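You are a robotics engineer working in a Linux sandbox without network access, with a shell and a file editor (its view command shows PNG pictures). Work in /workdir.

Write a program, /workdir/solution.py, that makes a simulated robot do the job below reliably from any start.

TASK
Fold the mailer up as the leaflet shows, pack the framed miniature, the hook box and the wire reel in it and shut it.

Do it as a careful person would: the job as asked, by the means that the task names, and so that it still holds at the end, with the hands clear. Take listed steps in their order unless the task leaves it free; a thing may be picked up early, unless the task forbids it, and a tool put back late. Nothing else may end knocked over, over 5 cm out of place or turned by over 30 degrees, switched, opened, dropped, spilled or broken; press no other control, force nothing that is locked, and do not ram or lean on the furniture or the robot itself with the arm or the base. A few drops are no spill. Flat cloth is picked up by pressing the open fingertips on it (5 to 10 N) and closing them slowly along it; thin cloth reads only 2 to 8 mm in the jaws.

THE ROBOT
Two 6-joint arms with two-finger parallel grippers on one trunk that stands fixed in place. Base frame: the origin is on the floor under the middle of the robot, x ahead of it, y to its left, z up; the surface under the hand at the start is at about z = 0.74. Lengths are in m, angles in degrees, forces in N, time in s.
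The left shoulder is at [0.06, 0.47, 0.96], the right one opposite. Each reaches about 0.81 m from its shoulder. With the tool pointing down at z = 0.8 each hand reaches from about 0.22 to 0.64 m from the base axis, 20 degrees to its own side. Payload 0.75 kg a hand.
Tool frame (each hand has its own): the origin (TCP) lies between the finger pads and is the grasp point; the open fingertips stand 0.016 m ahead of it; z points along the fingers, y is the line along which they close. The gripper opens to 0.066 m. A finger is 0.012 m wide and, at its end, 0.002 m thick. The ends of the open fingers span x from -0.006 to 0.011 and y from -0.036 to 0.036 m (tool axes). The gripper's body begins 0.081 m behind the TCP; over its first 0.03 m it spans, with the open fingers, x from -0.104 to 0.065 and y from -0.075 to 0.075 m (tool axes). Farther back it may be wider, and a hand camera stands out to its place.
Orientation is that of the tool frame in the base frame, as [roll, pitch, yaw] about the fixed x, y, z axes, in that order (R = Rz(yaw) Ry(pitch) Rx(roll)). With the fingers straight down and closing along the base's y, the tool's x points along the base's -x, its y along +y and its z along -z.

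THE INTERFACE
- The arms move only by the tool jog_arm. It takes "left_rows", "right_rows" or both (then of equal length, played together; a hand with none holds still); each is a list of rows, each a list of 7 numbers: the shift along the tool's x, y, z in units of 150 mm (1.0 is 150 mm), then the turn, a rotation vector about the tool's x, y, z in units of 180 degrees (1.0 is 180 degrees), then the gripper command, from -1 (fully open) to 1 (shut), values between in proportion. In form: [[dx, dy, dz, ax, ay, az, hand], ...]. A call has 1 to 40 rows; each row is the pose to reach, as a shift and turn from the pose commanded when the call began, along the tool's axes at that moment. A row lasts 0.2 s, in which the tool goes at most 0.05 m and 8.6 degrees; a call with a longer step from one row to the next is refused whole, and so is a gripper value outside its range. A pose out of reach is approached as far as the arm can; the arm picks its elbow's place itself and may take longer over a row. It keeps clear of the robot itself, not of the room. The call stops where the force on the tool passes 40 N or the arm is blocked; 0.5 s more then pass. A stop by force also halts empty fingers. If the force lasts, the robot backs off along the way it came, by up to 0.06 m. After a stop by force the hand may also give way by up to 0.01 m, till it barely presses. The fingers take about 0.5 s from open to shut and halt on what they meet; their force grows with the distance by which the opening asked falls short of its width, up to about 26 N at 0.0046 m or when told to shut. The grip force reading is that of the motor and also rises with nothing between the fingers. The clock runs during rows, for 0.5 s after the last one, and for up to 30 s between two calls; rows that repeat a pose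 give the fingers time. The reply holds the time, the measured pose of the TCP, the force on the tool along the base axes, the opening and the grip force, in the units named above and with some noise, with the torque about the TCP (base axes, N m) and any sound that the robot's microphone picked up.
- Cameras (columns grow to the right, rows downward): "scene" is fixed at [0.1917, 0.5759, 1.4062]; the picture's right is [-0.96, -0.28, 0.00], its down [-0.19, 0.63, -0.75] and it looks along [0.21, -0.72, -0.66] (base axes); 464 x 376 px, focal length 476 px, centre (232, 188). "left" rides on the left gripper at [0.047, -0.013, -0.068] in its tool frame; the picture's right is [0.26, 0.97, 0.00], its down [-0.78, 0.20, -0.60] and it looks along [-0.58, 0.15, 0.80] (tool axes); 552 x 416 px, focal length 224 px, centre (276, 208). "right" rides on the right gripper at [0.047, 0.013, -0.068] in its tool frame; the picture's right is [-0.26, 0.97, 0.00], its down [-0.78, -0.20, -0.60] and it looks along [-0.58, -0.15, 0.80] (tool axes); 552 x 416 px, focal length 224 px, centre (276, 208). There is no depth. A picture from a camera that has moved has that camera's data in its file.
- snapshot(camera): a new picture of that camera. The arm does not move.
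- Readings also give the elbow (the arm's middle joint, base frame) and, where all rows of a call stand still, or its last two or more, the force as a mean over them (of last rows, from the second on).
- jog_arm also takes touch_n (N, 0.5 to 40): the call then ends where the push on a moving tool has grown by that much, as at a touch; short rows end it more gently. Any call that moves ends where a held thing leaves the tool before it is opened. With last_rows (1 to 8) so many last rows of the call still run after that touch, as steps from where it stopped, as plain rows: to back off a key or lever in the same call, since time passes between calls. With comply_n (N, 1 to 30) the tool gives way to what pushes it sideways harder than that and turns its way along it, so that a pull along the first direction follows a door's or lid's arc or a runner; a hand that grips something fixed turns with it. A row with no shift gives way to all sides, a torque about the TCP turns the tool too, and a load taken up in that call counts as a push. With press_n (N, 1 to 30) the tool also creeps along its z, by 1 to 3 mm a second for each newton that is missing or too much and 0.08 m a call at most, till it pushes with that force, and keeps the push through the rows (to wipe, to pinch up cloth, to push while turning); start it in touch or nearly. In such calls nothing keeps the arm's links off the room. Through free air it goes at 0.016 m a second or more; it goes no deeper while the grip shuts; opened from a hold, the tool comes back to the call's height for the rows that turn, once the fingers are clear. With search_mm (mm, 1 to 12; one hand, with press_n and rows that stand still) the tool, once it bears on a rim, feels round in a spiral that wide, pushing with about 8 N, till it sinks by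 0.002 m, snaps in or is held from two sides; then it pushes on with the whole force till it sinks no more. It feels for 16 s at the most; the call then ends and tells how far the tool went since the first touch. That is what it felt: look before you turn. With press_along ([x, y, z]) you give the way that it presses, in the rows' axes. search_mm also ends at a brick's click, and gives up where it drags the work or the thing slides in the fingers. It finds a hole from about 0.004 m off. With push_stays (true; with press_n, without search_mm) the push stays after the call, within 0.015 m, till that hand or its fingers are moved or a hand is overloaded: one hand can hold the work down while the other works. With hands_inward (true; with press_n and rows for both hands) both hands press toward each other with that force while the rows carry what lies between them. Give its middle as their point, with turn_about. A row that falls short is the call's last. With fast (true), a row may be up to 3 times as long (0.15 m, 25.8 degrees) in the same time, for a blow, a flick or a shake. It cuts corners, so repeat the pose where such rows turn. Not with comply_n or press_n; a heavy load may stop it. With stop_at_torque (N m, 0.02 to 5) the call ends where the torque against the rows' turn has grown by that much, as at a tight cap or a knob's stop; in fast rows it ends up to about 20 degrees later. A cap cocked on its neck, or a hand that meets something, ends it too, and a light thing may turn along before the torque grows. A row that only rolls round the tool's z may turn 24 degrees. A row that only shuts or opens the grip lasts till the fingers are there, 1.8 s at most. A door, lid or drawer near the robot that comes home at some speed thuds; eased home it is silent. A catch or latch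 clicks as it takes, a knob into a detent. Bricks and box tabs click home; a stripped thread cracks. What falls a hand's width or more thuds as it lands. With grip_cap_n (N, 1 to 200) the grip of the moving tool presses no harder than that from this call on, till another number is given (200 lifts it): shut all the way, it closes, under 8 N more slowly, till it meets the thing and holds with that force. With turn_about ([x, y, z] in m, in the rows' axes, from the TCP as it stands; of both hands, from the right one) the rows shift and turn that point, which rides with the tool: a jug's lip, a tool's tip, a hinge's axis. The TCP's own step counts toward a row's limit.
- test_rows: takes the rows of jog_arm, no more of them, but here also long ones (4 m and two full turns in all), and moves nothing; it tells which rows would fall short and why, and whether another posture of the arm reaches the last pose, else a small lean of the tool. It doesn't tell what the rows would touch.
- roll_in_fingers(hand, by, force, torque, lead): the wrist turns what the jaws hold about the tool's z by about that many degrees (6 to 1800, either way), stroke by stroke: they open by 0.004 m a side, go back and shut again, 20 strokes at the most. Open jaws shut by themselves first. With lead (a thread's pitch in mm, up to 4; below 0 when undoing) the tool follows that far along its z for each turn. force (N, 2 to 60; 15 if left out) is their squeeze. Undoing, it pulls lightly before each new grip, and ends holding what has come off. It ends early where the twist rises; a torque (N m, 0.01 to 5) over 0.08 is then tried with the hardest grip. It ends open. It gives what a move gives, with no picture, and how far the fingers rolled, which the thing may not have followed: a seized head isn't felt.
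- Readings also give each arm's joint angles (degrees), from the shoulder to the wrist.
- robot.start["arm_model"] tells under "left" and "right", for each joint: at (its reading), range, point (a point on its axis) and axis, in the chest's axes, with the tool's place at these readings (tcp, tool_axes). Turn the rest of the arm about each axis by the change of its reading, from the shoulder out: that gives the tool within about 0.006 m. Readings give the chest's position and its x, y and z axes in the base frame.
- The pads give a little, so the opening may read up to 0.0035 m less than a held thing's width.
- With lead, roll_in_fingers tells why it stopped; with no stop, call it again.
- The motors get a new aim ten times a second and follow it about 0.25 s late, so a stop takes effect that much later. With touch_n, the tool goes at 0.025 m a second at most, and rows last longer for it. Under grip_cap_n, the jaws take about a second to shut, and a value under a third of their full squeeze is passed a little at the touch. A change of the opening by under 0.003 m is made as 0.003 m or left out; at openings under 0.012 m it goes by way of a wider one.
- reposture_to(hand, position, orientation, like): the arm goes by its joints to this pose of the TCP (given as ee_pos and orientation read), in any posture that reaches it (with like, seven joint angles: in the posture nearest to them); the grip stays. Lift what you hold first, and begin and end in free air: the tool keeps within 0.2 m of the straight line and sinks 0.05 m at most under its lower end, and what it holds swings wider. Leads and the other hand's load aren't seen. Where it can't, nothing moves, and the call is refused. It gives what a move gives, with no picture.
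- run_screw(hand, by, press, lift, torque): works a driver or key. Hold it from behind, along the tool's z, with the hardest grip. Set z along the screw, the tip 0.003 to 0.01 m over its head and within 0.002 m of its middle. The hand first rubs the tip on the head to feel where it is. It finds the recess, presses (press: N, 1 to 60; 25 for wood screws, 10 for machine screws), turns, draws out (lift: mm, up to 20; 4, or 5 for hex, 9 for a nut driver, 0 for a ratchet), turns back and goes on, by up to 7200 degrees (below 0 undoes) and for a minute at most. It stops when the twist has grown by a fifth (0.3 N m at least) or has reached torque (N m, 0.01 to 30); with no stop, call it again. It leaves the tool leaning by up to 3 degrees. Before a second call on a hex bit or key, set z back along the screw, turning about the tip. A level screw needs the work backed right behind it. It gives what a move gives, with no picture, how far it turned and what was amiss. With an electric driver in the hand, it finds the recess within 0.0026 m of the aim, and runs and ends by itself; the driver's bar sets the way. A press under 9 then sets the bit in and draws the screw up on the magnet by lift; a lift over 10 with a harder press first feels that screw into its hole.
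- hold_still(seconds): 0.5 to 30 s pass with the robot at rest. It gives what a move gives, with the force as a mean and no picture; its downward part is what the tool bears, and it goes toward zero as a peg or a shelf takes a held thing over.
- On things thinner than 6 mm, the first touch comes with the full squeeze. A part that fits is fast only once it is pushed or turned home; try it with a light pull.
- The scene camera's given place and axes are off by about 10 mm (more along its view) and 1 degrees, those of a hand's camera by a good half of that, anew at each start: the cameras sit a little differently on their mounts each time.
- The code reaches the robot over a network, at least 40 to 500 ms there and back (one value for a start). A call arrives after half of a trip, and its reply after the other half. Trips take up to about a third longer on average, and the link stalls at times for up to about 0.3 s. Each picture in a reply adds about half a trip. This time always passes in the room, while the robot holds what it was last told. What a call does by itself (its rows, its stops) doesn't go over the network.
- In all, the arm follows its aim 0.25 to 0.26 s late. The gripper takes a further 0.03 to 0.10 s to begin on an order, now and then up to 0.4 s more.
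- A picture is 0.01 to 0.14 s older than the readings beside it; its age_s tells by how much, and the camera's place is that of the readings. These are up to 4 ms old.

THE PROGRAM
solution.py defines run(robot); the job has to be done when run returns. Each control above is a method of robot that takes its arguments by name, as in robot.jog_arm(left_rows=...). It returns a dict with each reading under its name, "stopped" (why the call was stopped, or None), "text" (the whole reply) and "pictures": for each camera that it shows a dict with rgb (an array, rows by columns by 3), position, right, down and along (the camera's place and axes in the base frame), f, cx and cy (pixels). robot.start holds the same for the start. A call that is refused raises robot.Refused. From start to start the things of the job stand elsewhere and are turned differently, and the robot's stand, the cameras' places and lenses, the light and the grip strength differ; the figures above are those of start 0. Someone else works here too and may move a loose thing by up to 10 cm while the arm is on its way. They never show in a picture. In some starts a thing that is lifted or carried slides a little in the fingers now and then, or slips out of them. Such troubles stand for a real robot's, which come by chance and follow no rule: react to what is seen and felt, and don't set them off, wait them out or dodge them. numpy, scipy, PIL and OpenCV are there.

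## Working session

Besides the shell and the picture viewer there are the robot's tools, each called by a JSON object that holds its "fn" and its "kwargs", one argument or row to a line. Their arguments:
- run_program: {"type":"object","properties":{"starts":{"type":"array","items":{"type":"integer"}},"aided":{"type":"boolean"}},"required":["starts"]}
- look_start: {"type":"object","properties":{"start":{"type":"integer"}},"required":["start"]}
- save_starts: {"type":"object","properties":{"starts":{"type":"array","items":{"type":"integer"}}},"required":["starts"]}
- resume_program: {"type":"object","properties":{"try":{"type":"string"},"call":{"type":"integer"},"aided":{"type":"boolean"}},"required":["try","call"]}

Start 0 reads:
clock: 0.0
left_ee_pos: [0.3508, 0.0299, 0.9838]
left_orientation: [178.9, -0.8, 179.7]
left_ft_force: [0.6, -0.2, 0.9]
left_ft_torque: [0.01, -0.06, 0.0]
left_width: 0.0659
left_grasp_force: 0.0
left_joint angles: [56.5, 38.5, 0.0, 46.5, 0.1, 96.4, 56.1]
left_elbow: [0.189, 0.275, 1.1582]
right_ee_pos: [0.4087, -0.2745, 0.9896]
right_orientation: [-179.3, -1.0, -179.9]
right_ft_force: [0.2, -0.4, -0.4]
right_ft_torque: [0.0, 0.0, 0.03]
right_width: 0.0659
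right_grasp_force: 0.1
right_joint angles: [29.3, 9.8, 0.0, 91.0, -0.1, 80.5, 29.1]
right_elbow: [0.156, -0.416, 1.2459]
chest position: [0.0001, -0.0, 0.96]
chest axes: [[1.0, 0.0, 0.0], [0.0, 1.0, 0.0], [0.0, 0.0, 1.0]]
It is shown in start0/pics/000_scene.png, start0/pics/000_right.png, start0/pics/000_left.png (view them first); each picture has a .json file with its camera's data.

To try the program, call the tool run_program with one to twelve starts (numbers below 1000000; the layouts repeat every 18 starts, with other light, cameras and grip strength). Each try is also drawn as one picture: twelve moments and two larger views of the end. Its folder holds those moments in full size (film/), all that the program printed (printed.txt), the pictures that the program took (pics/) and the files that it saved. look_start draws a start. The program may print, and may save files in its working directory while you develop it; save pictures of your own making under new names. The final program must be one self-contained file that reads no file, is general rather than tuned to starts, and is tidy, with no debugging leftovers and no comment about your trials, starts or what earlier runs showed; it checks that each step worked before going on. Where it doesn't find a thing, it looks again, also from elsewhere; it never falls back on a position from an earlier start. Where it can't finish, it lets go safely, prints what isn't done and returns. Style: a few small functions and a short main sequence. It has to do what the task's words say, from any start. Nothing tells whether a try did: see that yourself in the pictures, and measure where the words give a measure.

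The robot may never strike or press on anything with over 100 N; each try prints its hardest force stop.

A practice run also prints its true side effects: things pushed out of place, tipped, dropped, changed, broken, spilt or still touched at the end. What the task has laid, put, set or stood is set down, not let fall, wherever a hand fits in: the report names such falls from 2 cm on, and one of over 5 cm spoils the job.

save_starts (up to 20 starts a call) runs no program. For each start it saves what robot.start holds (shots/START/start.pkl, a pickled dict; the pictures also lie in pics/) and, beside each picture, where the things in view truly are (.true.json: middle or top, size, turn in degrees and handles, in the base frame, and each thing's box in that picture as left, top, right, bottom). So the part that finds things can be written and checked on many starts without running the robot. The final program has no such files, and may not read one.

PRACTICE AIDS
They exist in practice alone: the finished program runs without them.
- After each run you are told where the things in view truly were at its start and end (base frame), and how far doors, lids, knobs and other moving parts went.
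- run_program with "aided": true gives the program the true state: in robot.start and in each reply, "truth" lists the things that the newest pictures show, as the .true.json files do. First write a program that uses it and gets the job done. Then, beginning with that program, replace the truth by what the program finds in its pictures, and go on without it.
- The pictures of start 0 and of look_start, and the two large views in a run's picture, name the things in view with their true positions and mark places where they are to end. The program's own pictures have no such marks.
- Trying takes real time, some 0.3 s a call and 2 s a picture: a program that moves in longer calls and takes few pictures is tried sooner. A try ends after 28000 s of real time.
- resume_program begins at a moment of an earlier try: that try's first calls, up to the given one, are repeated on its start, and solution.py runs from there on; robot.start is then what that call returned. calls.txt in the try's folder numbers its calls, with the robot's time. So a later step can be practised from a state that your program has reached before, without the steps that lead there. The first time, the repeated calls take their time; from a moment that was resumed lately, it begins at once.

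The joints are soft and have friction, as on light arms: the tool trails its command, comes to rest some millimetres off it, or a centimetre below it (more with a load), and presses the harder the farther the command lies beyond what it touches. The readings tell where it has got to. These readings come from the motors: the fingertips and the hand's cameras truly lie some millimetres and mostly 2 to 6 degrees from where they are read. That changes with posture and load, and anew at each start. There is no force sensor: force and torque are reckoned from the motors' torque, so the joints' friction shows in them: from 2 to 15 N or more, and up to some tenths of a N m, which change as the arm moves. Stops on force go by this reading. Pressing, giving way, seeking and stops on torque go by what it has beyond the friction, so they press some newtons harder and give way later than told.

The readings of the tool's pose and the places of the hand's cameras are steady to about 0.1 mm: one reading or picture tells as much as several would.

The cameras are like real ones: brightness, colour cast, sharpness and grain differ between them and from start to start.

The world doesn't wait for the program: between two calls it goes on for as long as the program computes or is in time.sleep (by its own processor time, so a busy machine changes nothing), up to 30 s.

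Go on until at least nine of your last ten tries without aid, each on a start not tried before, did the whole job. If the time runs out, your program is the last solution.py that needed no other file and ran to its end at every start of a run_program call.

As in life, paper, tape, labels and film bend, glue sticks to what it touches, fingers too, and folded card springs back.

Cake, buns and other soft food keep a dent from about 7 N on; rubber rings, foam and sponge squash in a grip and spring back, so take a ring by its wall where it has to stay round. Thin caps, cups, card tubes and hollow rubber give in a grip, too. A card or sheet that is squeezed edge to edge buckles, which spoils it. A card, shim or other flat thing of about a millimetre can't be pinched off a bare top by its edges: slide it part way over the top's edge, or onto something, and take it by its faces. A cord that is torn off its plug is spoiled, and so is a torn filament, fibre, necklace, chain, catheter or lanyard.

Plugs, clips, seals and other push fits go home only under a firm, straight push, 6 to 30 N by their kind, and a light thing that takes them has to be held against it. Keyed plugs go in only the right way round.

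```bash
cd /workdir; ls -laR . | head -50; cat start0/pics/*.json; nproc; free -g; python3 -c "import cv2, scipy, numpy; print(cv2.__version__, scipy.__version__, numpy.__version__)"
```

```text
.:
total 16
drwxr-xr-x  4 agent agent 4096 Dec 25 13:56 .
drwxr-xr-x 22 root  root  4096 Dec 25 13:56 ..
drwxr-xr-x  2 agent agent 4096 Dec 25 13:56 pics
drwxr-xr-x  3 agent agent 4096 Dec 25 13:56 start0

./pics:
total 8
drwxr-xr-x 2 agent agent 4096 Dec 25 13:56 .
drwxr-xr-x 4 agent agent 4096 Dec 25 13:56 ..

./start0:
total 12
drwxr-xr-x 3 agent agent 4096 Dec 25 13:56 .
drwxr-xr-x 4 agent agent 4096 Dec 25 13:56 ..
drwxr-xr-x 2 agent agent 4096 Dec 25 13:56 pics

./start0/pics:
total 964
drwxr-xr-x 2 agent agent   4096 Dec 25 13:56 .
drwxr-xr-x 3 agent agent   4096 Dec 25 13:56 ..
-rw-r--r-- 1 agent agent    197 Jan  1  1970 000_left.json
-rw-r--r-- 1 agent agent 342677 Jan  1  1970 000_left.png
-rw-r--r-- 1 agent agent    200 Jan  1  1970 000_right.json
-rw-r--r-- 1 agent agent 320330 Jan  1  1970 000_right.png
-rw-r--r-- 1 agent agent    198 Jan  1  1970 000_scene.json
-rw-r--r-- 1 agent agent 297290 Jan  1  1970 000_scene.png
{"position": [0.3047, 0.0159, 1.0515], "right": [-0.2488, 0.9683, 0.0213], "down": [0.7859, 0.189, 0.5889], "along": [0.5662, 0.1633, -0.8079], "f": 223.9, "cx": 276.0, "cy": 208.0, "age_s": 0.045}{"position": [0.362, -0.2604, 1.0574], "right": [0.2542, 0.9669, -0.0177], "down": [0.7867, -0.1961, 0.5854], "along": [0.5626, -0.1627, -0.8105], "f": 223.9, "cx": 276.0, "cy": 208.0, "age_s": 0.038}{"position": [0.1917, 0.5759, 1.4062], "right": [-0.959, -0.2834, 0.0], "down": [-0.1866, 0.6314, -0.7526], "along": [0.2133, -0.7218, -0.6584], "f": 476.0, "cx": 232.0, "cy": 188.0, "age_s": 0.061}2
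               total        used        free      shared  buff/cache   available
Mem:               3           0           3           0           0           3
Swap:              0           0           0
4.12.0 1.16.1 2.3.5
```

View /workdir/start0/pics/000_scene.png

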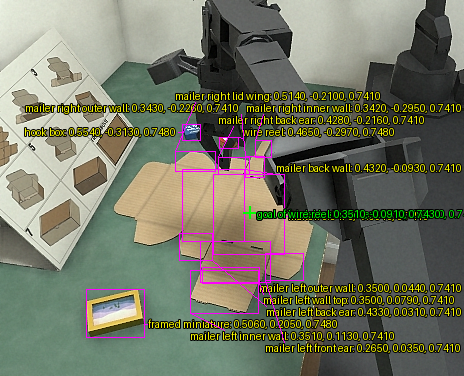

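View /workdir/start0/pics/000_right.png

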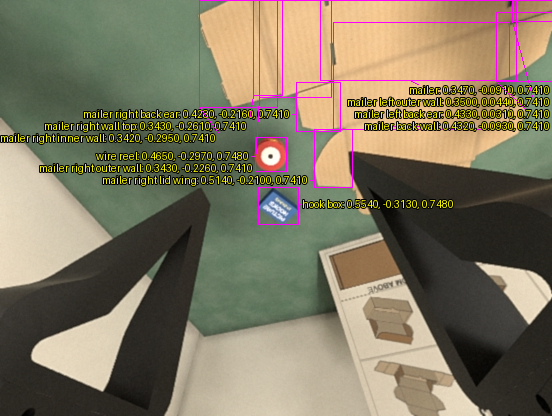

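View /workdir/start0/pics/000_left.png

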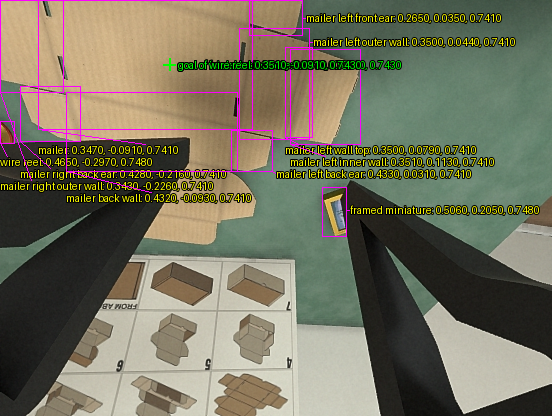

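{"fn": "save_starts", "kwargs": {
  "starts": [0,1,2,3,4,5,6,7,8,9,10,11,12,13,14,15,16,17]
}}

```text
shots/0: start.pkl, pics/000_scene.true.json, pics/000_right.true.json, pics/000_left.true.json
shots/1: start.pkl, pics/000_scene.true.json, pics/000_right.true.json, pics/000_left.true.json
shots/2: start.pkl, pics/000_scene.true.json, pics/000_right.true.json, pics/000_left.true.json
shots/3: start.pkl, pics/000_scene.true.json, pics/000_right.true.json, pics/000_left.true.json
shots/4: start.pkl, pics/000_scene.true.json, pics/000_right.true.json, pics/000_left.true.json
shots/5: start.pkl, pics/000_scene.true.json, pics/000_right.true.json, pics/000_left.true.json
shots/6: start.pkl, pics/000_scene.true.json, pics/000_right.true.json, pics/000_left.true.json
shots/7: start.pkl, pics/000_scene.true.json, pics/000_right.true.json, pics/000_left.true.json
shots/8: start.pkl, pics/000_scene.true.json, pics/000_right.true.json, pics/000_left.true.json
shots/9: start.pkl, pics/000_scene.true.json, pics/000_right.true.json, pics/000_left.true.json
shots/10: start.pkl, pics/000_scene.true.json, pics/000_right.true.json, pics/000_left.true.json
shots/11: start.pkl, pics/000_scene.true.json, pics/000_right.true.json, pics/000_left.true.json
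shots/12: start.pkl, pics/000_scene.true.json, pics/000_right.true.json, pics/000_left.true.json
shots/13: start.pkl, pics/000_scene.true.json, pics/000_right.true.json, pics/000_left.true.json
shots/14: start.pkl, pics/000_scene.true.json, pics/000_right.true.json, pics/000_left.true.json
shots/15: start.pkl, pics/000_scene.true.json, pics/000_right.true.json, pics/000_left.true.json
shots/16: start.pkl, pics/000_scene.true.json, pics/000_right.true.json, pics/000_left.true.json
shots/17: start.pkl, pics/000_scene.true.json, pics/000_right.true.json, pics/000_left.true.json
```

```bash
cd /workdir; ls shots/0 shots/0/pics; cat shots/0/pics/000_scene.true.json; echo; python3 -c "
import pickle
d=pickle.load(open('shots/0/start.pkl','rb'))
for k,v in d.items():
    if k=='pictures':
        for c,p in v.items(): print(c,{a:(b if a!='rgb' else b.shape) for a,b in p.items()})
    else: print(k,v)
"
```

```text
shots/0:
pics
start.pkl

shots/0/pics:
000_left.json
000_left.png
000_left.true.json
000_right.json
000_right.png
000_right.true.json
000_scene.json
000_scene.png
000_scene.true.json
{"time_s": 0.0, "things": [{"name": "mailer", "centre": [0.347, -0.091, 0.741], "size": [0.206, 0.108, 0.003], "yaw": -91.0, "tilt": 0, "foot_top_z": [0.74, 0.743], "box": [213, 174, 284, 254]}, {"name": "framed miniature", "centre": [0.506, 0.205, 0.748], "size": [0.084, 0.058, 0.016], "yaw": 32.0, "tilt": 0, "foot_top_z": [0.74, 0.756], "box": [86, 289, 144, 337]}, {"name": "mailer inside", "top": [0.351, -0.091, 0.743], "size": [0.162, 0.081], "yaw": -91.0}, {"name": "hook box", "centre": [0.554, -0.313, 0.748], "size": [0.055, 0.038, 0.017], "yaw": -148.0, "tilt": 0, "foot_top_z": [0.74, 0.757], "box": [182, 124, 200, 140]}, {"name": "wire reel", "centre": [0.465, -0.297, 0.748], "size":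 [0.044, 0.044, 0.017], "yaw": 95.0, "tilt": 0, "foot_top_z": [0.74, 0.757], "box": [219, 137, 238, 148]}, {"name": "mailer left outer wall", "centre": [0.35, 0.044, 0.741], "moves": "turns", "axis": [1.0, -0.02, 0.0], "pivot": [0.349, 0.012, 0.741], "now": -0.0, "shut_open": [90.0, 0.0], "box": [200, 241, 270, 282]}, {"name": "mailer left wall top", "centre": [0.35, 0.079, 0.741], "moves": "turns", "axis": [1.0, -0.02, 0.0], "pivot": [0.35, 0.075, 0.741], "now": 0.0, "shut_open": [90.0, 0.0], "box": [202, 267, 259, 283]}, {"name": "mailer left inner wall", "centre": [0.351, 0.113, 0.741], "handles": [[0.352, 0.137, 0.741]], "moves": "turns", "axis": [1.0, -0.02, 0.0], "pivot": [0.35, 0.082, 0.741], "now": 0.0, "shut_open": [90.0, 0.0], "box": [190, 270, 258, 313]}, {"name": "mailer left back ear", "centre": [0.433, 0.031, 0.741], "handles": [[0.43, 0.049, 0.741]], "moves": "turns", "axis": [1.0, -0.02, 0.0], "pivot": [0.435, 0.007, 0.741], "now": 0.0, "shut_open": [90.0, 0.0], "box": [179, 233, 212, 260]}, {"name": "mailer right back ear", "centre": [0.428, -0.216, 0.741], "handles": [[0.424, -0.234, 0.741]], "moves": "turns", "axis": [-1.0, 0.02, 0.0], "pivot": [0.43, -0.193, 0.741], "now": 0.0, "shut_open": [90.0, 0.0], "box": [218, 157, 249, 174]}, {"name": "mailer left front ear", "centre": [0.265, 0.035, 0.741], "handles": [[0.269, 0.053, 0.741]], "moves": "turns", "axis": [1.0, -0.02, 0.0], "pivot": [0.263, 0.011, 0.741], "now": -0.0, "shut_open": [90.0, 0.0], "box": [265, 253, 303, 280]}, {"name": "mailer right wall top", "centre": [0.343, -0.261, 0.741], "moves": "turns", "axis": [-1.0, 0.02, 0.0], "pivot": [0.343, -0.257, 0.741], "now": 0.0, "shut_open": [90.0, 0.0]}, {"name": "mailer right inner wall", "centre": [0.342, -0.295, 0.741], "handles": [[0.341, -0.318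, 0.741]], "moves": "turns", "axis": [-1.0, 0.02, 0.0], "pivot": [0.343, -0.264, 0.741], "now": 0.0, "shut_open": [90.0, 0.0], "box": [255, 140, 271, 157]}, {"name": "mailer right outer wall", "centre": [0.343, -0.226, 0.741], "moves": "turns", "axis": [-1.0, 0.02, 0.0], "pivot": [0.344, -0.194, 0.741], "now": -0.0, "shut_open": [90.0, 0.0], "box": [245, 156, 264, 177]}, {"name": "mailer right lid wing", "centre": [0.514, -0.21, 0.741], "handles": [[0.523, -0.233, 0.741]], "moves": "turns", "axis": [-1.0, 0.02, 0.0], "pivot": [0.512, -0.187, 0.741], "now": 0.0, "shut_open": [90.0, 0.0], "box": [175, 151, 215, 171]}, {"name": "mailer back wall", "centre": [0.432, -0.093, 0.741], "moves": "turns", "axis": [-0.02, -1.0, 0.0], "pivot": [0.4, -0.092, 0.741], "now": -0.0, "shut_open": [90.0, 0.0], "box": [182, 169, 244, 241]}]}
stopped None
text clock: 0.0
left_ee_pos: [0.3508, 0.0299, 0.9838]
left_orientation: [178.9, -0.8, 179.7]
left_ft_force: [0.6, -0.2, 0.9]
left_ft_torque: [0.01, -0.06, 0.0]
left_width: 0.0659
left_grasp_force: 0.0
left_joint angles: [56.5, 38.5, 0.0, 46.5, 0.1, 96.4, 56.1]
left_elbow: [0.189, 0.275, 1.1582]
right_ee_pos: [0.4087, -0.2745, 0.9896]
right_orientation: [-179.3, -1.0, -179.9]
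right_ft_force: [0.2, -0.4, -0.4]
right_ft_torque: [0.0, 0.0, 0.03]
right_width: 0.0659
right_grasp_force: 0.1
right_joint angles: [29.3, 9.8, 0.0, 91.0, -0.1, 80.5, 29.1]
right_elbow: [0.156, -0.416, 1.2459]
chest position: [0.0001, -0.0, 0.96]
chest axes: [[1.0, 0.0, 0.0], [0.0, 1.0, 0.0], [0.0, 0.0, 1.0]]
clock 0.0
left_ee_pos [0.3508, 0.0299, 0.9838]
left_orientation [178.9, -0.8, 179.7]
left_ft_force [0.6, -0.2, 0.9]
left_ft_torque [0.01, -0.06, 0.0]
left_width 0.0659
left_grasp_force 0.0
left_joint angles [56.5, 38.5, 0.0, 46.5, 0.1, 96.4, 56.1]
left_elbow [0.189, 0.275, 1.1582]
right_ee_pos [0.4087, -0.2745, 0.9896]
right_orientation [-179.3, -1.0, -179.9]
right_ft_force [0.2, -0.4, -0.4]
right_ft_torque [0.0, 0.0, 0.03]
right_width 0.0659
right_grasp_force 0.1
right_joint angles [29.3, 9.8, 0.0, 91.0, -0.1, 80.5, 29.1]
right_elbow [0.156, -0.416, 1.2459]
chest position [0.0001, -0.0, 0.96]
chest axes [[1.0, 0.0, 0.0], [0.0, 1.0, 0.0], [0.0, 0.0, 1.0]]
scene {'position': array([0.1917, 0.5759, 1.4062]), 'right': array([-0.959 , -0.2834,  0.    ]), 'down': array([-0.1866,  0.6314, -0.7526]), 'along': array([ 0.2133, -0.7218, -0.6584]), 'f': 476.0, 'cx': 232.0, 'cy': 188.0, 'age_s': 0.061, 'rgb': (376, 464, 3)}
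right {'position': array([ 0.362 , -0.2604,  1.0574]), 'right': array([ 0.2542,  0.9669, -0.0177]), 'down': array([ 0.7867, -0.1961,  0.5854]), 'along': array([ 0.5626, -0.1627, -0.8105]), 'f': 223.9, 'cx': 276.0, 'cy': 208.0, 'age_s': 0.038, 'rgb': (416, 552, 3)}
left {'position': array([0.3047, 0.0159, 1.0515]), 'right': array([-0.2488,  0.9683,  0.0213]), 'down': array([0.7859, 0.189 , 0.5889]), 'along': array([ 0.5662,  0.1633, -0.8079]), 'f': 223.9, 'cx': 276.0, 'cy': 208.0, 'age_s': 0.045, 'rgb': (416, 552, 3)}
arm_model {'left': {'at': [56.5, 38.54, 0.0, 46.51, 0.08, 96.37, 56.11], 'range': [[-175.0, 175.0], [-104.0, 70.0], [0.0, 0.0], [2.0, 178.0], [-175.0, 175.0], [-105.0, 126.0], [-175.0, 175.0]], 'point': [[0.06, 0.47, -0.048], [0.06, 0.47, 0.0], [0.06, 0.47, 0.0], [0.1889, 0.2753, 0.1976], [0.2988, 0.1091, 0.2148], [0.3538, 0.0261, 0.2235], [0.3523, 0.0281, 0.1188]], 'axis': [[0.0, 0.0, -1.0], [0.8339, 0.5519, 0.0], [0.0, 0.0, 0.0], [0.8339, 0.5519, 0.0], [-0.5498, 0.8308, -0.0863], [0.834, 0.5518, -0.0013], [0.0148, -0.0199, 0.9997]], 'slides': [False, False, False, False, False, False, False], 'tcp': [0.3509, 0.03, 0.0238], 'tool_axes': [[-0.9999, 0.0061, 0.0141], [0.0064, 0.9998, 0.0198], [-0.014, 0.0199, -0.9997]]}, 'right': {'at': [29.32, 9.76, 0.0, 91.05, -0.1, 80.45, 29.15], 'range': [[-175.0, 175.0], [-104.0, 70.0], [0.0, 0.0], [2.0, 178.0], [-175.0, 175.0], [-105.0, 126.0], [-175.0, 175.0]], 'point': [[0.06, -0.47, -0.0481], [0.06, -0.47, 0.0], [0.06, -0.47, 0.0], [0.1555, -0.4164, 0.2856], [0.3268, -0.3201, 0.2481], [0.4124, -0.272, 0.2293], [0.4105, -0.2733, 0.1246]], 'axis': [[0.0, 0.0, 1.0], [-0.4897, 0.8719, 0.0], [0.0, 0.0, 0.0], [-0.4897, 0.8719, 0.0], [0.8564, 0.4811, -0.1875], [-0.49, 0.8717, -0.0017], [-0.0183, -0.0122, -0.9998]], 'slides':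 [False, False, False, False, False, False, False], 'tcp': [0.4088, -0.2745, 0.0296], 'tool_axes': [[-0.9998, -0.0025, 0.0175], [-0.0027, 0.9999, -0.0122], [-0.0175, -0.0122, -0.9998]]}}
```

```bash
cd /workdir; mkdir -p v; python3 -c "
from PIL import Image
ims=[Image.open(f'shots/{i}/pics/000_scene.png') for i in range(18)]
for k in range(2):
    W=Image.new('RGB',(464*3,376*3))
    for i in range(9): W.paste(ims[k*9+i],((i%3)*464,(i//3)*376))
    W.save(f'v/scenes{k}.png')
ims[0].resize((464*3,376*3),Image.LANCZOS).save('v/s0.png')
"
```

```text
(no output)
```

View /workdir/v/s0.png

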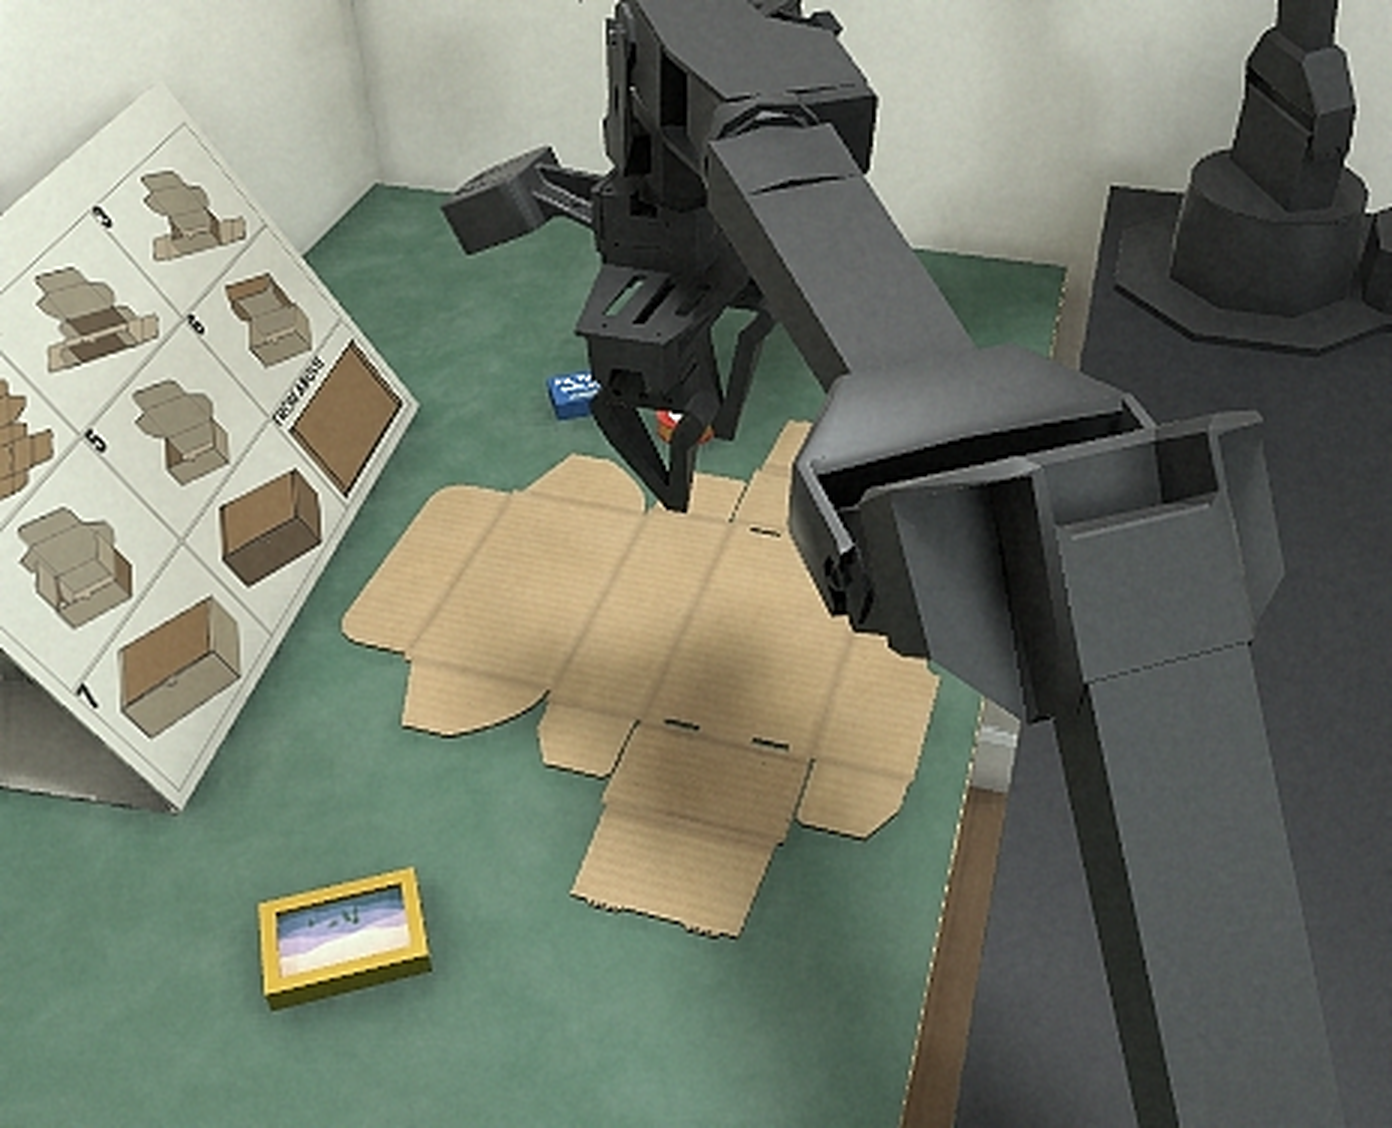

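View /workdir/v/scenes0.png

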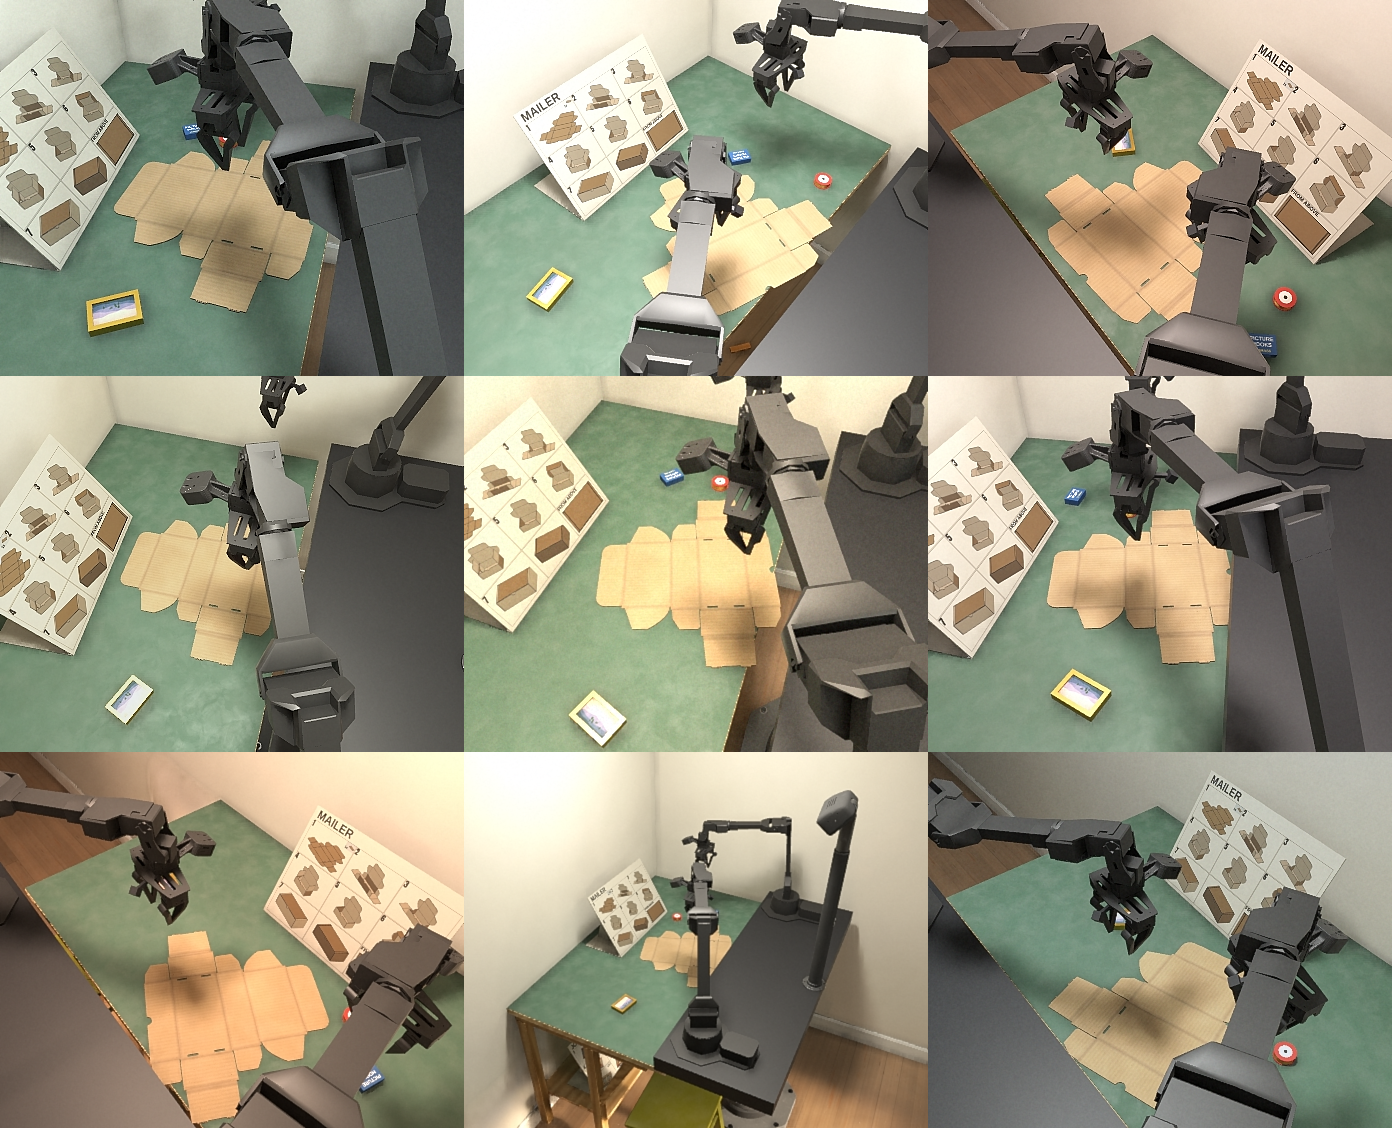

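View /workdir/v/scenes1.png

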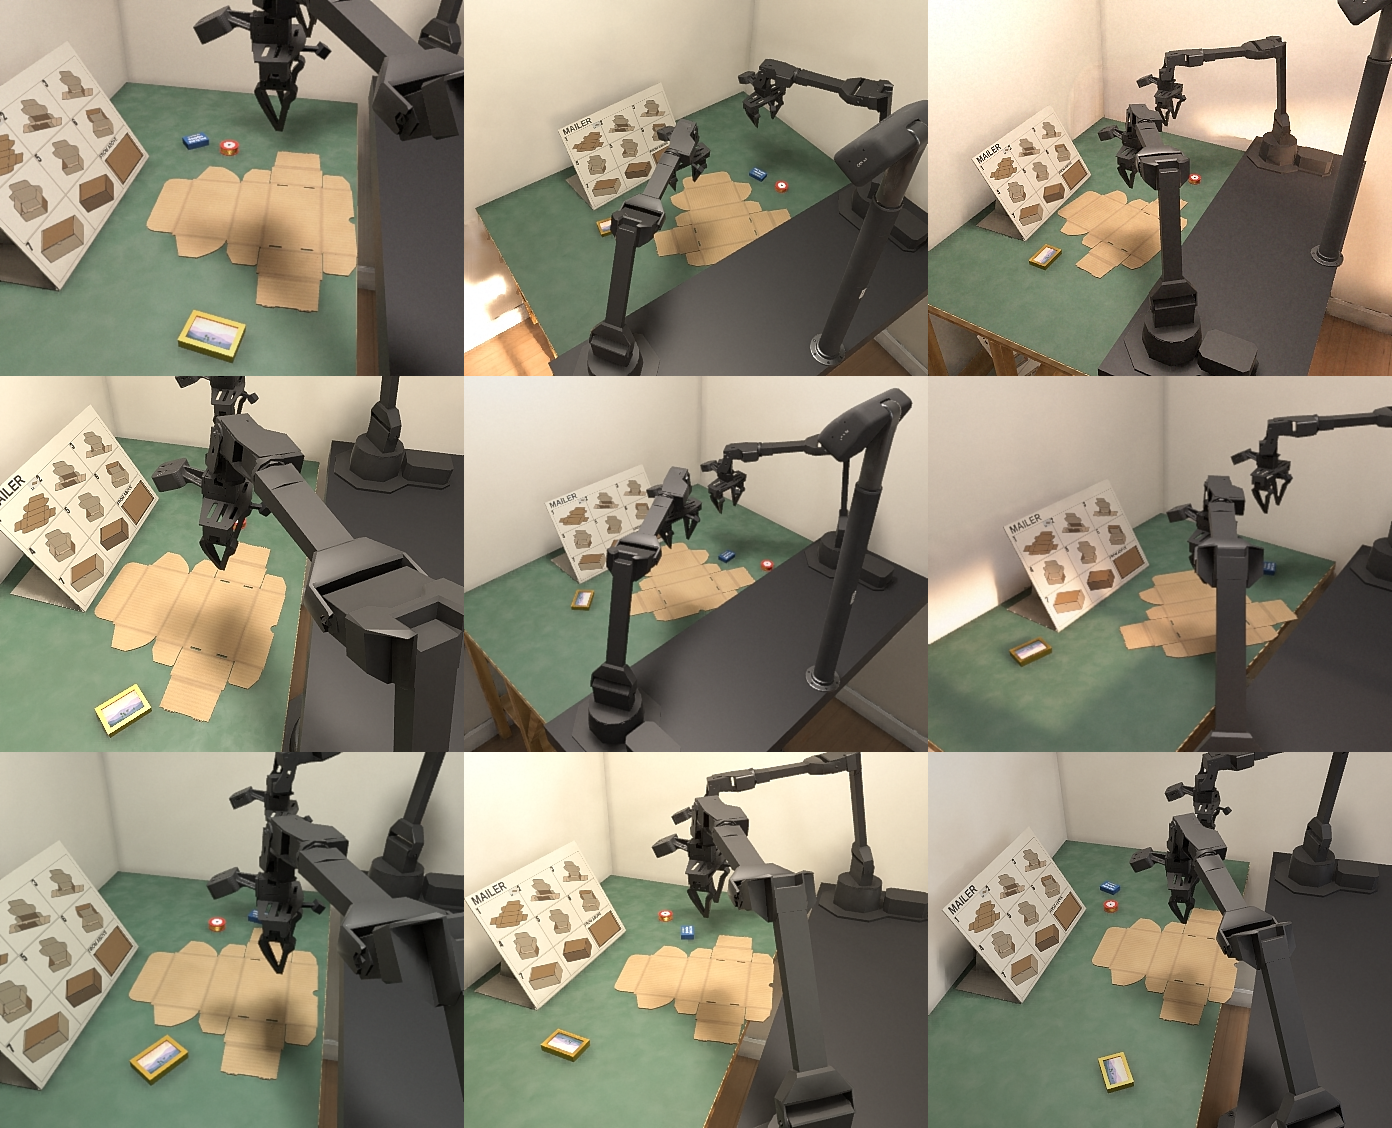

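```bash
cd /workdir; python3 -c "
import json,glob,pickle
for i in range(18):
    T={}
    for c in ['scene','left','right']:
        for t in json.load(open(f'shots/{i}/pics/000_{c}.true.json'))['things']: T[t['name']]=t
    s=pickle.load(open(f'shots/{i}/start.pkl','rb'))
    print(i, s['left_ee_pos'], s['right_ee_pos'], s['chest position'], s['arm_model']['left']['point'][1], s['arm_model']['right']['point'][1], s['pictures']['scene']['position'], s['pictures']['scene']['f'], s['pictures']['left']['f'],s['pictures']['right']['f'])
    for n in ['mailer','framed miniature','hook box','wire reel']:
        t=T.get(n)
        if t: print('    ',n,t['centre'],t['size'],t['yaw'])
    print('    ', [n for n in T if not n.startswith('mailer') and n not in ['framed miniature','hook box','wire reel']])
"
python3 -c "
import json
T={}
for i in [2]:
    for c in ['scene','left','right']:
        for t in json.load(open(f'/workdir/shots/{i}/pics/000_{c}.true.json'))['things']: T[t['name']]=t
for n,t in T.items():
    t.pop('box',None); print(t)
"
```

```text
0 [0.3508, 0.0299, 0.9838] [0.4087, -0.2745, 0.9896] [0.0001, -0.0, 0.96] [0.06, 0.47, 0.0] [0.06, -0.47, 0.0] [0.1917 0.5759 1.4062] 476.0 223.9 223.9
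     mailer [0.347, -0.091, 0.741] [0.206, 0.108, 0.003] -91.0
     framed miniature [0.506, 0.205, 0.748] [0.084, 0.058, 0.016] 32.0
     hook box [0.554, -0.313, 0.748] [0.055, 0.038, 0.017] -148.0
     wire reel [0.465, -0.297, 0.748] [0.044, 0.044, 0.017] 95.0
     []
1 [0.3513, 0.028, 0.9738] [0.4547, -0.3331, 1.0213] [-0.0, -0.0001, 0.9599] [0.06, 0.47, 0.0] [0.06, -0.47, 0.0] [0.0569 0.3938 1.641 ] 448.5 223.9 223.9
     mailer [0.355, -0.106, 0.741] [0.206, 0.108, 0.003] -110.0
     framed miniature [0.609, 0.253, 0.748] [0.084, 0.058, 0.016] 102.0
     hook box [0.546, -0.343, 0.748] [0.055, 0.038, 0.017] 56.0
     wire reel [0.325, -0.419, 0.748] [0.044, 0.044, 0.017] 32.0
     []
2 [0.3487, 0.0548, 1.0296] [0.3841, -0.23, 0.9818] [-0.0001, 0.0001, 0.96] [0.06, 0.47, 0.0] [0.06, -0.47, 0.0] [ 0.0703 -0.444   1.6051] 456.4 223.9 223.9
     mailer [0.348, -0.009, 0.741] [0.206, 0.108, 0.003] -86.0
     framed miniature [0.528, 0.241, 0.748] [0.084, 0.058, 0.016] 60.0
     hook box [0.414, -0.351, 0.748] [0.055, 0.038, 0.017] -44.0
     wire reel [0.52, -0.318, 0.748] [0.044, 0.044, 0.017] -110.0
     []
3 [0.2886, 0.0051, 1.0633] [0.3234, -0.4159, 1.0362] [0.0002, 0.0001, 0.9599] [0.06, 0.47, 0.0] [0.06, -0.47, 0.0] [0.2132 0.4156 1.6371] 415.5 223.9 223.9
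     mailer [0.351, -0.139, 0.741] [0.206, 0.108, 0.003] -87.0
     framed miniature [0.48, 0.224, 0.748] [0.084, 0.058, 0.016] 70.0
     hook box [0.345, -0.463, 0.748] [0.055, 0.038, 0.017] 5.0
     wire reel [0.267, -0.407, 0.748] [0.044, 0.044, 0.017] 126.0
     []
4 [0.2865, 0.0352, 1.0384] [0.3494, -0.3449, 0.9733] [0.0001, 0.0001, 0.96] [0.06, 0.47, 0.0] [0.06, -0.47, 0.0] [0.2216 0.5116 1.5414] 443.6 223.9 223.9
     mailer [0.361, -0.108, 0.741] [0.206, 0.108, 0.003] -70.0
     framed miniature [0.476, 0.288, 0.748] [0.084, 0.058, 0.016] 160.0
     hook box [0.583, -0.372, 0.748] [0.055, 0.038, 0.017] 49.0
     wire reel [0.451, -0.389, 0.748] [0.044, 0.044, 0.017] 88.0
     []
5 [0.3489, 0.0481, 0.9722] [0.3862, -0.236, 1.0314] [0.0, -0.0002, 0.9598] [0.06, 0.47, 0.0] [0.06, -0.47, 0.0] [0.2333 0.6614 1.434 ] 462.0 223.9 223.9
     mailer [0.289, -0.073, 0.741] [0.206, 0.108, 0.003] -79.0
     framed miniature [0.417, 0.254, 0.748] [0.084, 0.058, 0.016] -23.0
     hook box [0.593, -0.318, 0.748] [0.055, 0.038, 0.017] -97.0
     wire reel [0.441, -0.28, 0.748] [0.044, 0.044, 0.017] 117.0
     []
6 [0.3484, 0.0539, 0.9891] [0.4538, -0.3785, 1.0067] [-0.0002, -0.0001, 0.96] [0.06, 0.47, 0.0] [0.06, -0.47, 0.0] [ 0.0667 -0.4838  1.6135] 448.0 223.9 223.9
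     mailer [0.343, -0.057, 0.741] [0.206, 0.108, 0.003] -118.0
     framed miniature [0.51, 0.313, 0.748] [0.084, 0.058, 0.016] 76.0
     hook box [0.515, -0.392, 0.748] [0.055, 0.038, 0.017] 169.0
     wire reel [0.599, -0.282, 0.748] [0.044, 0.044, 0.017] -99.0
     []
7 [0.2863, 0.0419, 1.0369] [0.4327, -0.3593, 1.0188] [-0.0, 0.0001, 0.96] [0.06, 0.47, 0.0] [0.06, -0.47, 0.0] [-0.4053  1.5944  2.1441] 516.5 223.9 223.9
     mailer [0.305, -0.096, 0.741] [0.206, 0.108, 0.003] -71.0
     framed miniature [0.447, 0.354, 0.748] [0.084, 0.058, 0.016] -100.0
     hook box [0.393, -0.401, 0.748] [0.055, 0.038, 0.017] 93.0
     wire reel [0.541, -0.293, 0.748] [0.044, 0.044, 0.017] 27.0
     []
8 [0.3525, 0.0028, 0.9683] [0.3814, -0.284, 1.0195] [-0.0, 0.0, 0.9602] [0.06, 0.47, 0.0] [0.06, -0.47, 0.0] [-0.0067 -0.5192  1.6167] 516.5 223.9 223.9
     mailer [0.345, -0.097, 0.741] [0.206, 0.108, 0.003] -72.0
     framed miniature [0.51, 0.212, 0.748] [0.084, 0.058, 0.016] -38.0
     hook box [0.369, -0.446, 0.748] [0.055, 0.038, 0.017] 32.0
     wire reel [0.526, -0.281, 0.748] [0.044, 0.044, 0.017] 23.0
     []
9 [0.3504, 0.0433, 1.0297] [0.3358, -0.2996, 1.0498] [-0.0001, 0.0001, 0.96] [0.06, 0.47, 0.0] [0.06, -0.47, 0.0] [0.2831 0.6626 1.3357] 479.2 223.9 223.9
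     mailer [0.323, -0.084, 0.741] [0.206, 0.108, 0.003] -87.0
     framed miniature [0.41, 0.23, 0.748] [0.084, 0.058, 0.016] 173.0
     hook box [0.586, -0.311, 0.748] [0.055, 0.038, 0.017] 39.0
     wire reel [0.5, -0.297, 0.748] [0.044, 0.044, 0.017] -111.0
     []
10 [0.346, 0.0709, 1.0341] [0.4438, -0.3209, 1.0175] [-0.0001, 0.0, 0.9601] [0.06, 0.47, 0.0] [0.06, -0.47, 0.0] [-0.5059  0.6496  2.0734] 516.5 223.9 223.9
     mailer [0.311, -0.074, 0.741] [0.206, 0.108, 0.003] -112.0
     framed miniature [0.548, 0.225, 0.748] [0.084, 0.058, 0.016] -102.0
     hook box [0.452, -0.336, 0.748] [0.055, 0.038, 0.017] -164.0
     wire reel [0.354, -0.363, 0.748] [0.044, 0.044, 0.017] -69.0
     []
11 [0.3317, 0.1226, 1.0092] [0.3966, -0.239, 1.0199] [-0.0002, 0.0001, 0.9599] [0.06, 0.47, 0.0] [0.06, -0.47, 0.0] [-0.2369  1.2069  1.8147] 516.5 223.9 223.9
     mailer [0.376, 0.04, 0.741] [0.206, 0.108, 0.003] -100.0
     framed miniature [0.559, 0.278, 0.748] [0.084, 0.058, 0.016] -90.0
     hook box [0.418, -0.303, 0.748] [0.055, 0.038, 0.017] 45.0
     wire reel [0.321, -0.324, 0.748] [0.044, 0.044, 0.017] -10.0
     []
12 [0.3376, 0.1028, 1.0232] [0.4162, -0.2883, 1.0123] [-0.0001, 0.0, 0.96] [0.06, 0.47, 0.0] [0.06, -0.47, 0.0] [0.2261 0.5863 1.5086] 424.9 223.9 223.9
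     mailer [0.364, 0.034, 0.741] [0.206, 0.108, 0.003] -95.0
     framed miniature [0.494, 0.285, 0.748] [0.084, 0.058, 0.016] -132.0
     hook box [0.426, -0.427, 0.748] [0.055, 0.038, 0.017] 130.0
     wire reel [0.395, -0.274, 0.748] [0.044, 0.044, 0.017] -78.0
     []
13 [0.2813, 0.0664, 1.0682] [0.3983, -0.2768, 0.9859] [0.0001, 0.0001, 0.96] [0.06, 0.47, 0.0] [0.06, -0.47, 0.0] [-0.6106  0.8685  1.8998] 516.5 223.9 223.9
     mailer [0.373, -0.07, 0.741] [0.206, 0.108, 0.003] -112.0
     framed miniature [0.577, 0.225, 0.748] [0.084, 0.058, 0.016] 132.0
     hook box [0.41, -0.302, 0.748] [0.055, 0.038, 0.017] 94.0
     wire reel [0.27, -0.367, 0.748] [0.044, 0.044, 0.017] -136.0
     []
14 [0.3517, 0.0288, 0.9798] [0.3647, -0.3066, 1.0215] [0.0003, 0.0, 0.96] [0.06, 0.47, 0.0] [0.06, -0.47, 0.0] [-0.1393  0.8946  1.5396] 516.5 223.9 223.9
     mailer [0.412, -0.097, 0.741] [0.206, 0.108, 0.003] -129.0
     framed miniature [0.705, 0.265, 0.748] [0.084, 0.058, 0.016] 75.0
     hook box [0.404, -0.448, 0.748] [0.055, 0.038, 0.017] 110.0
     wire reel [0.568, -0.389, 0.748] [0.044, 0.044, 0.017] 67.0
     []
15 [0.2873, -0.0128, 0.9416] [0.3348, -0.3316, 0.9766] [-0.0, -0.0, 0.9601] [0.06, 0.47, 0.0] [0.06, -0.47, 0.0] [0.2502 0.5734 1.3515] 425.6 223.9 223.9
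     mailer [0.335, -0.147, 0.741] [0.206, 0.108, 0.003] -87.0
     framed miniature [0.483, 0.092, 0.748] [0.084, 0.058, 0.016] -121.0
     hook box [0.387, -0.427, 0.748] [0.055, 0.038, 0.017] 168.0
     wire reel [0.491, -0.365, 0.748] [0.044, 0.044, 0.017] -72.0
     []
16 [0.3487, 0.0567, 1.031] [0.4407, -0.2983, 0.9851] [0.0001, -0.0, 0.9599] [0.06, 0.47, 0.0] [0.06, -0.47, 0.0] [0.0538 0.9706 1.5084] 516.5 223.9 223.9
     mailer [0.339, -0.097, 0.741] [0.206, 0.108, 0.003] -80.0
     framed miniature [0.595, 0.259, 0.748] [0.084, 0.058, 0.016] -6.0
     hook box [0.519, -0.293, 0.748] [0.055, 0.038, 0.017] 111.0
     wire reel [0.62, -0.37, 0.748] [0.044, 0.044, 0.017] -152.0
     []
17 [0.3512, 0.0356, 1.026] [0.3633, -0.3221, 1.017] [0.0, -0.0001, 0.9601] [0.06, 0.47, 0.0] [0.06, -0.47, 0.0] [0.1896 0.9289 1.6947] 516.5 223.9 223.9
     mailer [0.344, -0.122, 0.741] [0.206, 0.108, 0.003] -89.0
     framed miniature [0.445, 0.293, 0.748] [0.084, 0.058, 0.016] 122.0
     hook box [0.68, -0.395, 0.748] [0.055, 0.038, 0.017] -20.0
     wire reel [0.645, -0.297, 0.748] [0.044, 0.044, 0.017] -63.0
     []
{'name': 'mailer', 'centre': [0.348, -0.009, 0.741], 'size': [0.206, 0.108, 0.003], 'yaw': -86.0, 'tilt': 0, 'foot_top_z': [0.74, 0.743]}
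{'name': 'framed miniature', 'centre': [0.528, 0.241, 0.748], 'size': [0.084, 0.058, 0.016], 'yaw': 60.0, 'tilt': 0, 'foot_top_z': [0.74, 0.756]}
{'name': 'mailer inside', 'top': [0.352, -0.008, 0.743], 'size': [0.162, 0.081], 'yaw': -86.0}
{'name': 'hook box', 'centre': [0.414, -0.351, 0.748], 'size': [0.055, 0.038, 0.017], 'yaw': -44.0, 'tilt': 0, 'foot_top_z': [0.74, 0.757]}
{'name': 'wire reel', 'centre': [0.52, -0.318, 0.748], 'size': [0.044, 0.044, 0.017], 'yaw': -110.0, 'tilt': 0, 'foot_top_z': [0.74, 0.757]}
{'name': 'mailer right inner wall', 'centre': [0.363, -0.212, 0.741], 'handles': [[0.364, -0.235, 0.741]], 'moves': 'turns', 'axis': [-1.0, -0.07, 0.0], 'pivot': [0.36, -0.181, 0.741], 'now': 0.0, 'shut_open': [90.0, 0.0]}
{'name': 'mailer right wall top', 'centre': [0.36, -0.178, 0.741], 'moves': 'turns', 'axis': [-1.0, -0.07, 0.0], 'pivot': [0.36, -0.175, 0.741], 'now': 0.0, 'shut_open': [90.0, 0.0]}
{'name': 'mailer right outer wall', 'centre': [0.358, -0.143, 0.741], 'moves': 'turns', 'axis': [-1.0, -0.07, 0.0], 'pivot': [0.355, -0.112, 0.741], 'now': -0.0, 'shut_open': [90.0, 0.0]}
{'name': 'mailer right back ear', 'centre': [0.441, -0.126, 0.741], 'handles': [[0.438, -0.145, 0.741]], 'moves': 'turns', 'axis': [-1.0, -0.07, 0.0], 'pivot': [0.441, -0.102, 0.741], 'now': 0.0, 'shut_open': [90.0, 0.0]}
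{'name': 'mailer right front ear', 'centre': [0.273, -0.138, 0.741], 'handles': [[0.278, -0.156, 0.741]], 'moves': 'turns', 'axis': [-1.0, -0.07, 0.0], 'pivot': [0.269, -0.114, 0.741], 'now': -0.0, 'shut_open': [90.0, 0.0]}
{'name': 'mailer left outer wall', 'centre': [0.339, 0.126, 0.741], 'moves': 'turns', 'axis': [1.0, 0.07, 0.0], 'pivot': [0.341, 0.094, 0.741], 'now': -0.0, 'shut_open': [90.0, 0.0]}
{'name': 'mailer left back ear', 'centre': [0.423, 0.121, 0.741], 'handles': [[0.418, 0.139, 0.741]], 'moves': 'turns', 'axis': [1.0, 0.07, 0.0], 'pivot': [0.427, 0.097, 0.741], 'now': 0.0, 'shut_open': [90.0, 0.0]}
{'name': 'mailer right lid wing', 'centre': [0.525, -0.112, 0.741], 'handles': [[0.538, -0.134, 0.741]], 'moves': 'turns', 'axis': [-1.0, -0.07, 0.0], 'pivot': [0.522, -0.089, 0.741], 'now': 0.0, 'shut_open': [90.0, 0.0]}
{'name': 'mailer left wall top', 'centre': [0.336, 0.161, 0.741], 'moves': 'turns', 'axis': [1.0, 0.07, 0.0], 'pivot': [0.336, 0.157, 0.741], 'now': 0.0, 'shut_open': [90.0, 0.0]}
{'name': 'mailer back wall', 'centre': [0.434, -0.003, 0.741], 'moves': 'turns', 'axis': [0.07, -1.0, 0.0], 'pivot': [0.402, -0.005, 0.741], 'now': -0.0, 'shut_open': [90.0, 0.0]}
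{'name': 'mailer left front ear', 'centre': [0.255, 0.109, 0.741], 'handles': [[0.258, 0.127, 0.741]], 'moves': 'turns', 'axis': [1.0, 0.07, 0.0], 'pivot': [0.255, 0.085, 0.741], 'now': -0.0, 'shut_open': [90.0, 0.0]}
```

```bash
cd /workdir; python3 -c "
from PIL import Image
W=Image.new('RGB',(552*3,416*2))
for i,k in enumerate([2,11,15]):
    W.paste(Image.open(f'shots/{k}/pics/000_left.png'),(i*552,0))
    W.paste(Image.open(f'shots/{k}/pics/000_right.png'),(i*552,416))
W.save('v/h.png')
im=Image.open('shots/1/pics/000_scene.png').crop((40,20,240,230)).resize((1200,1260),Image.BICUBIC); im.save('v/l.png')
"
```

```text
(no output)
```

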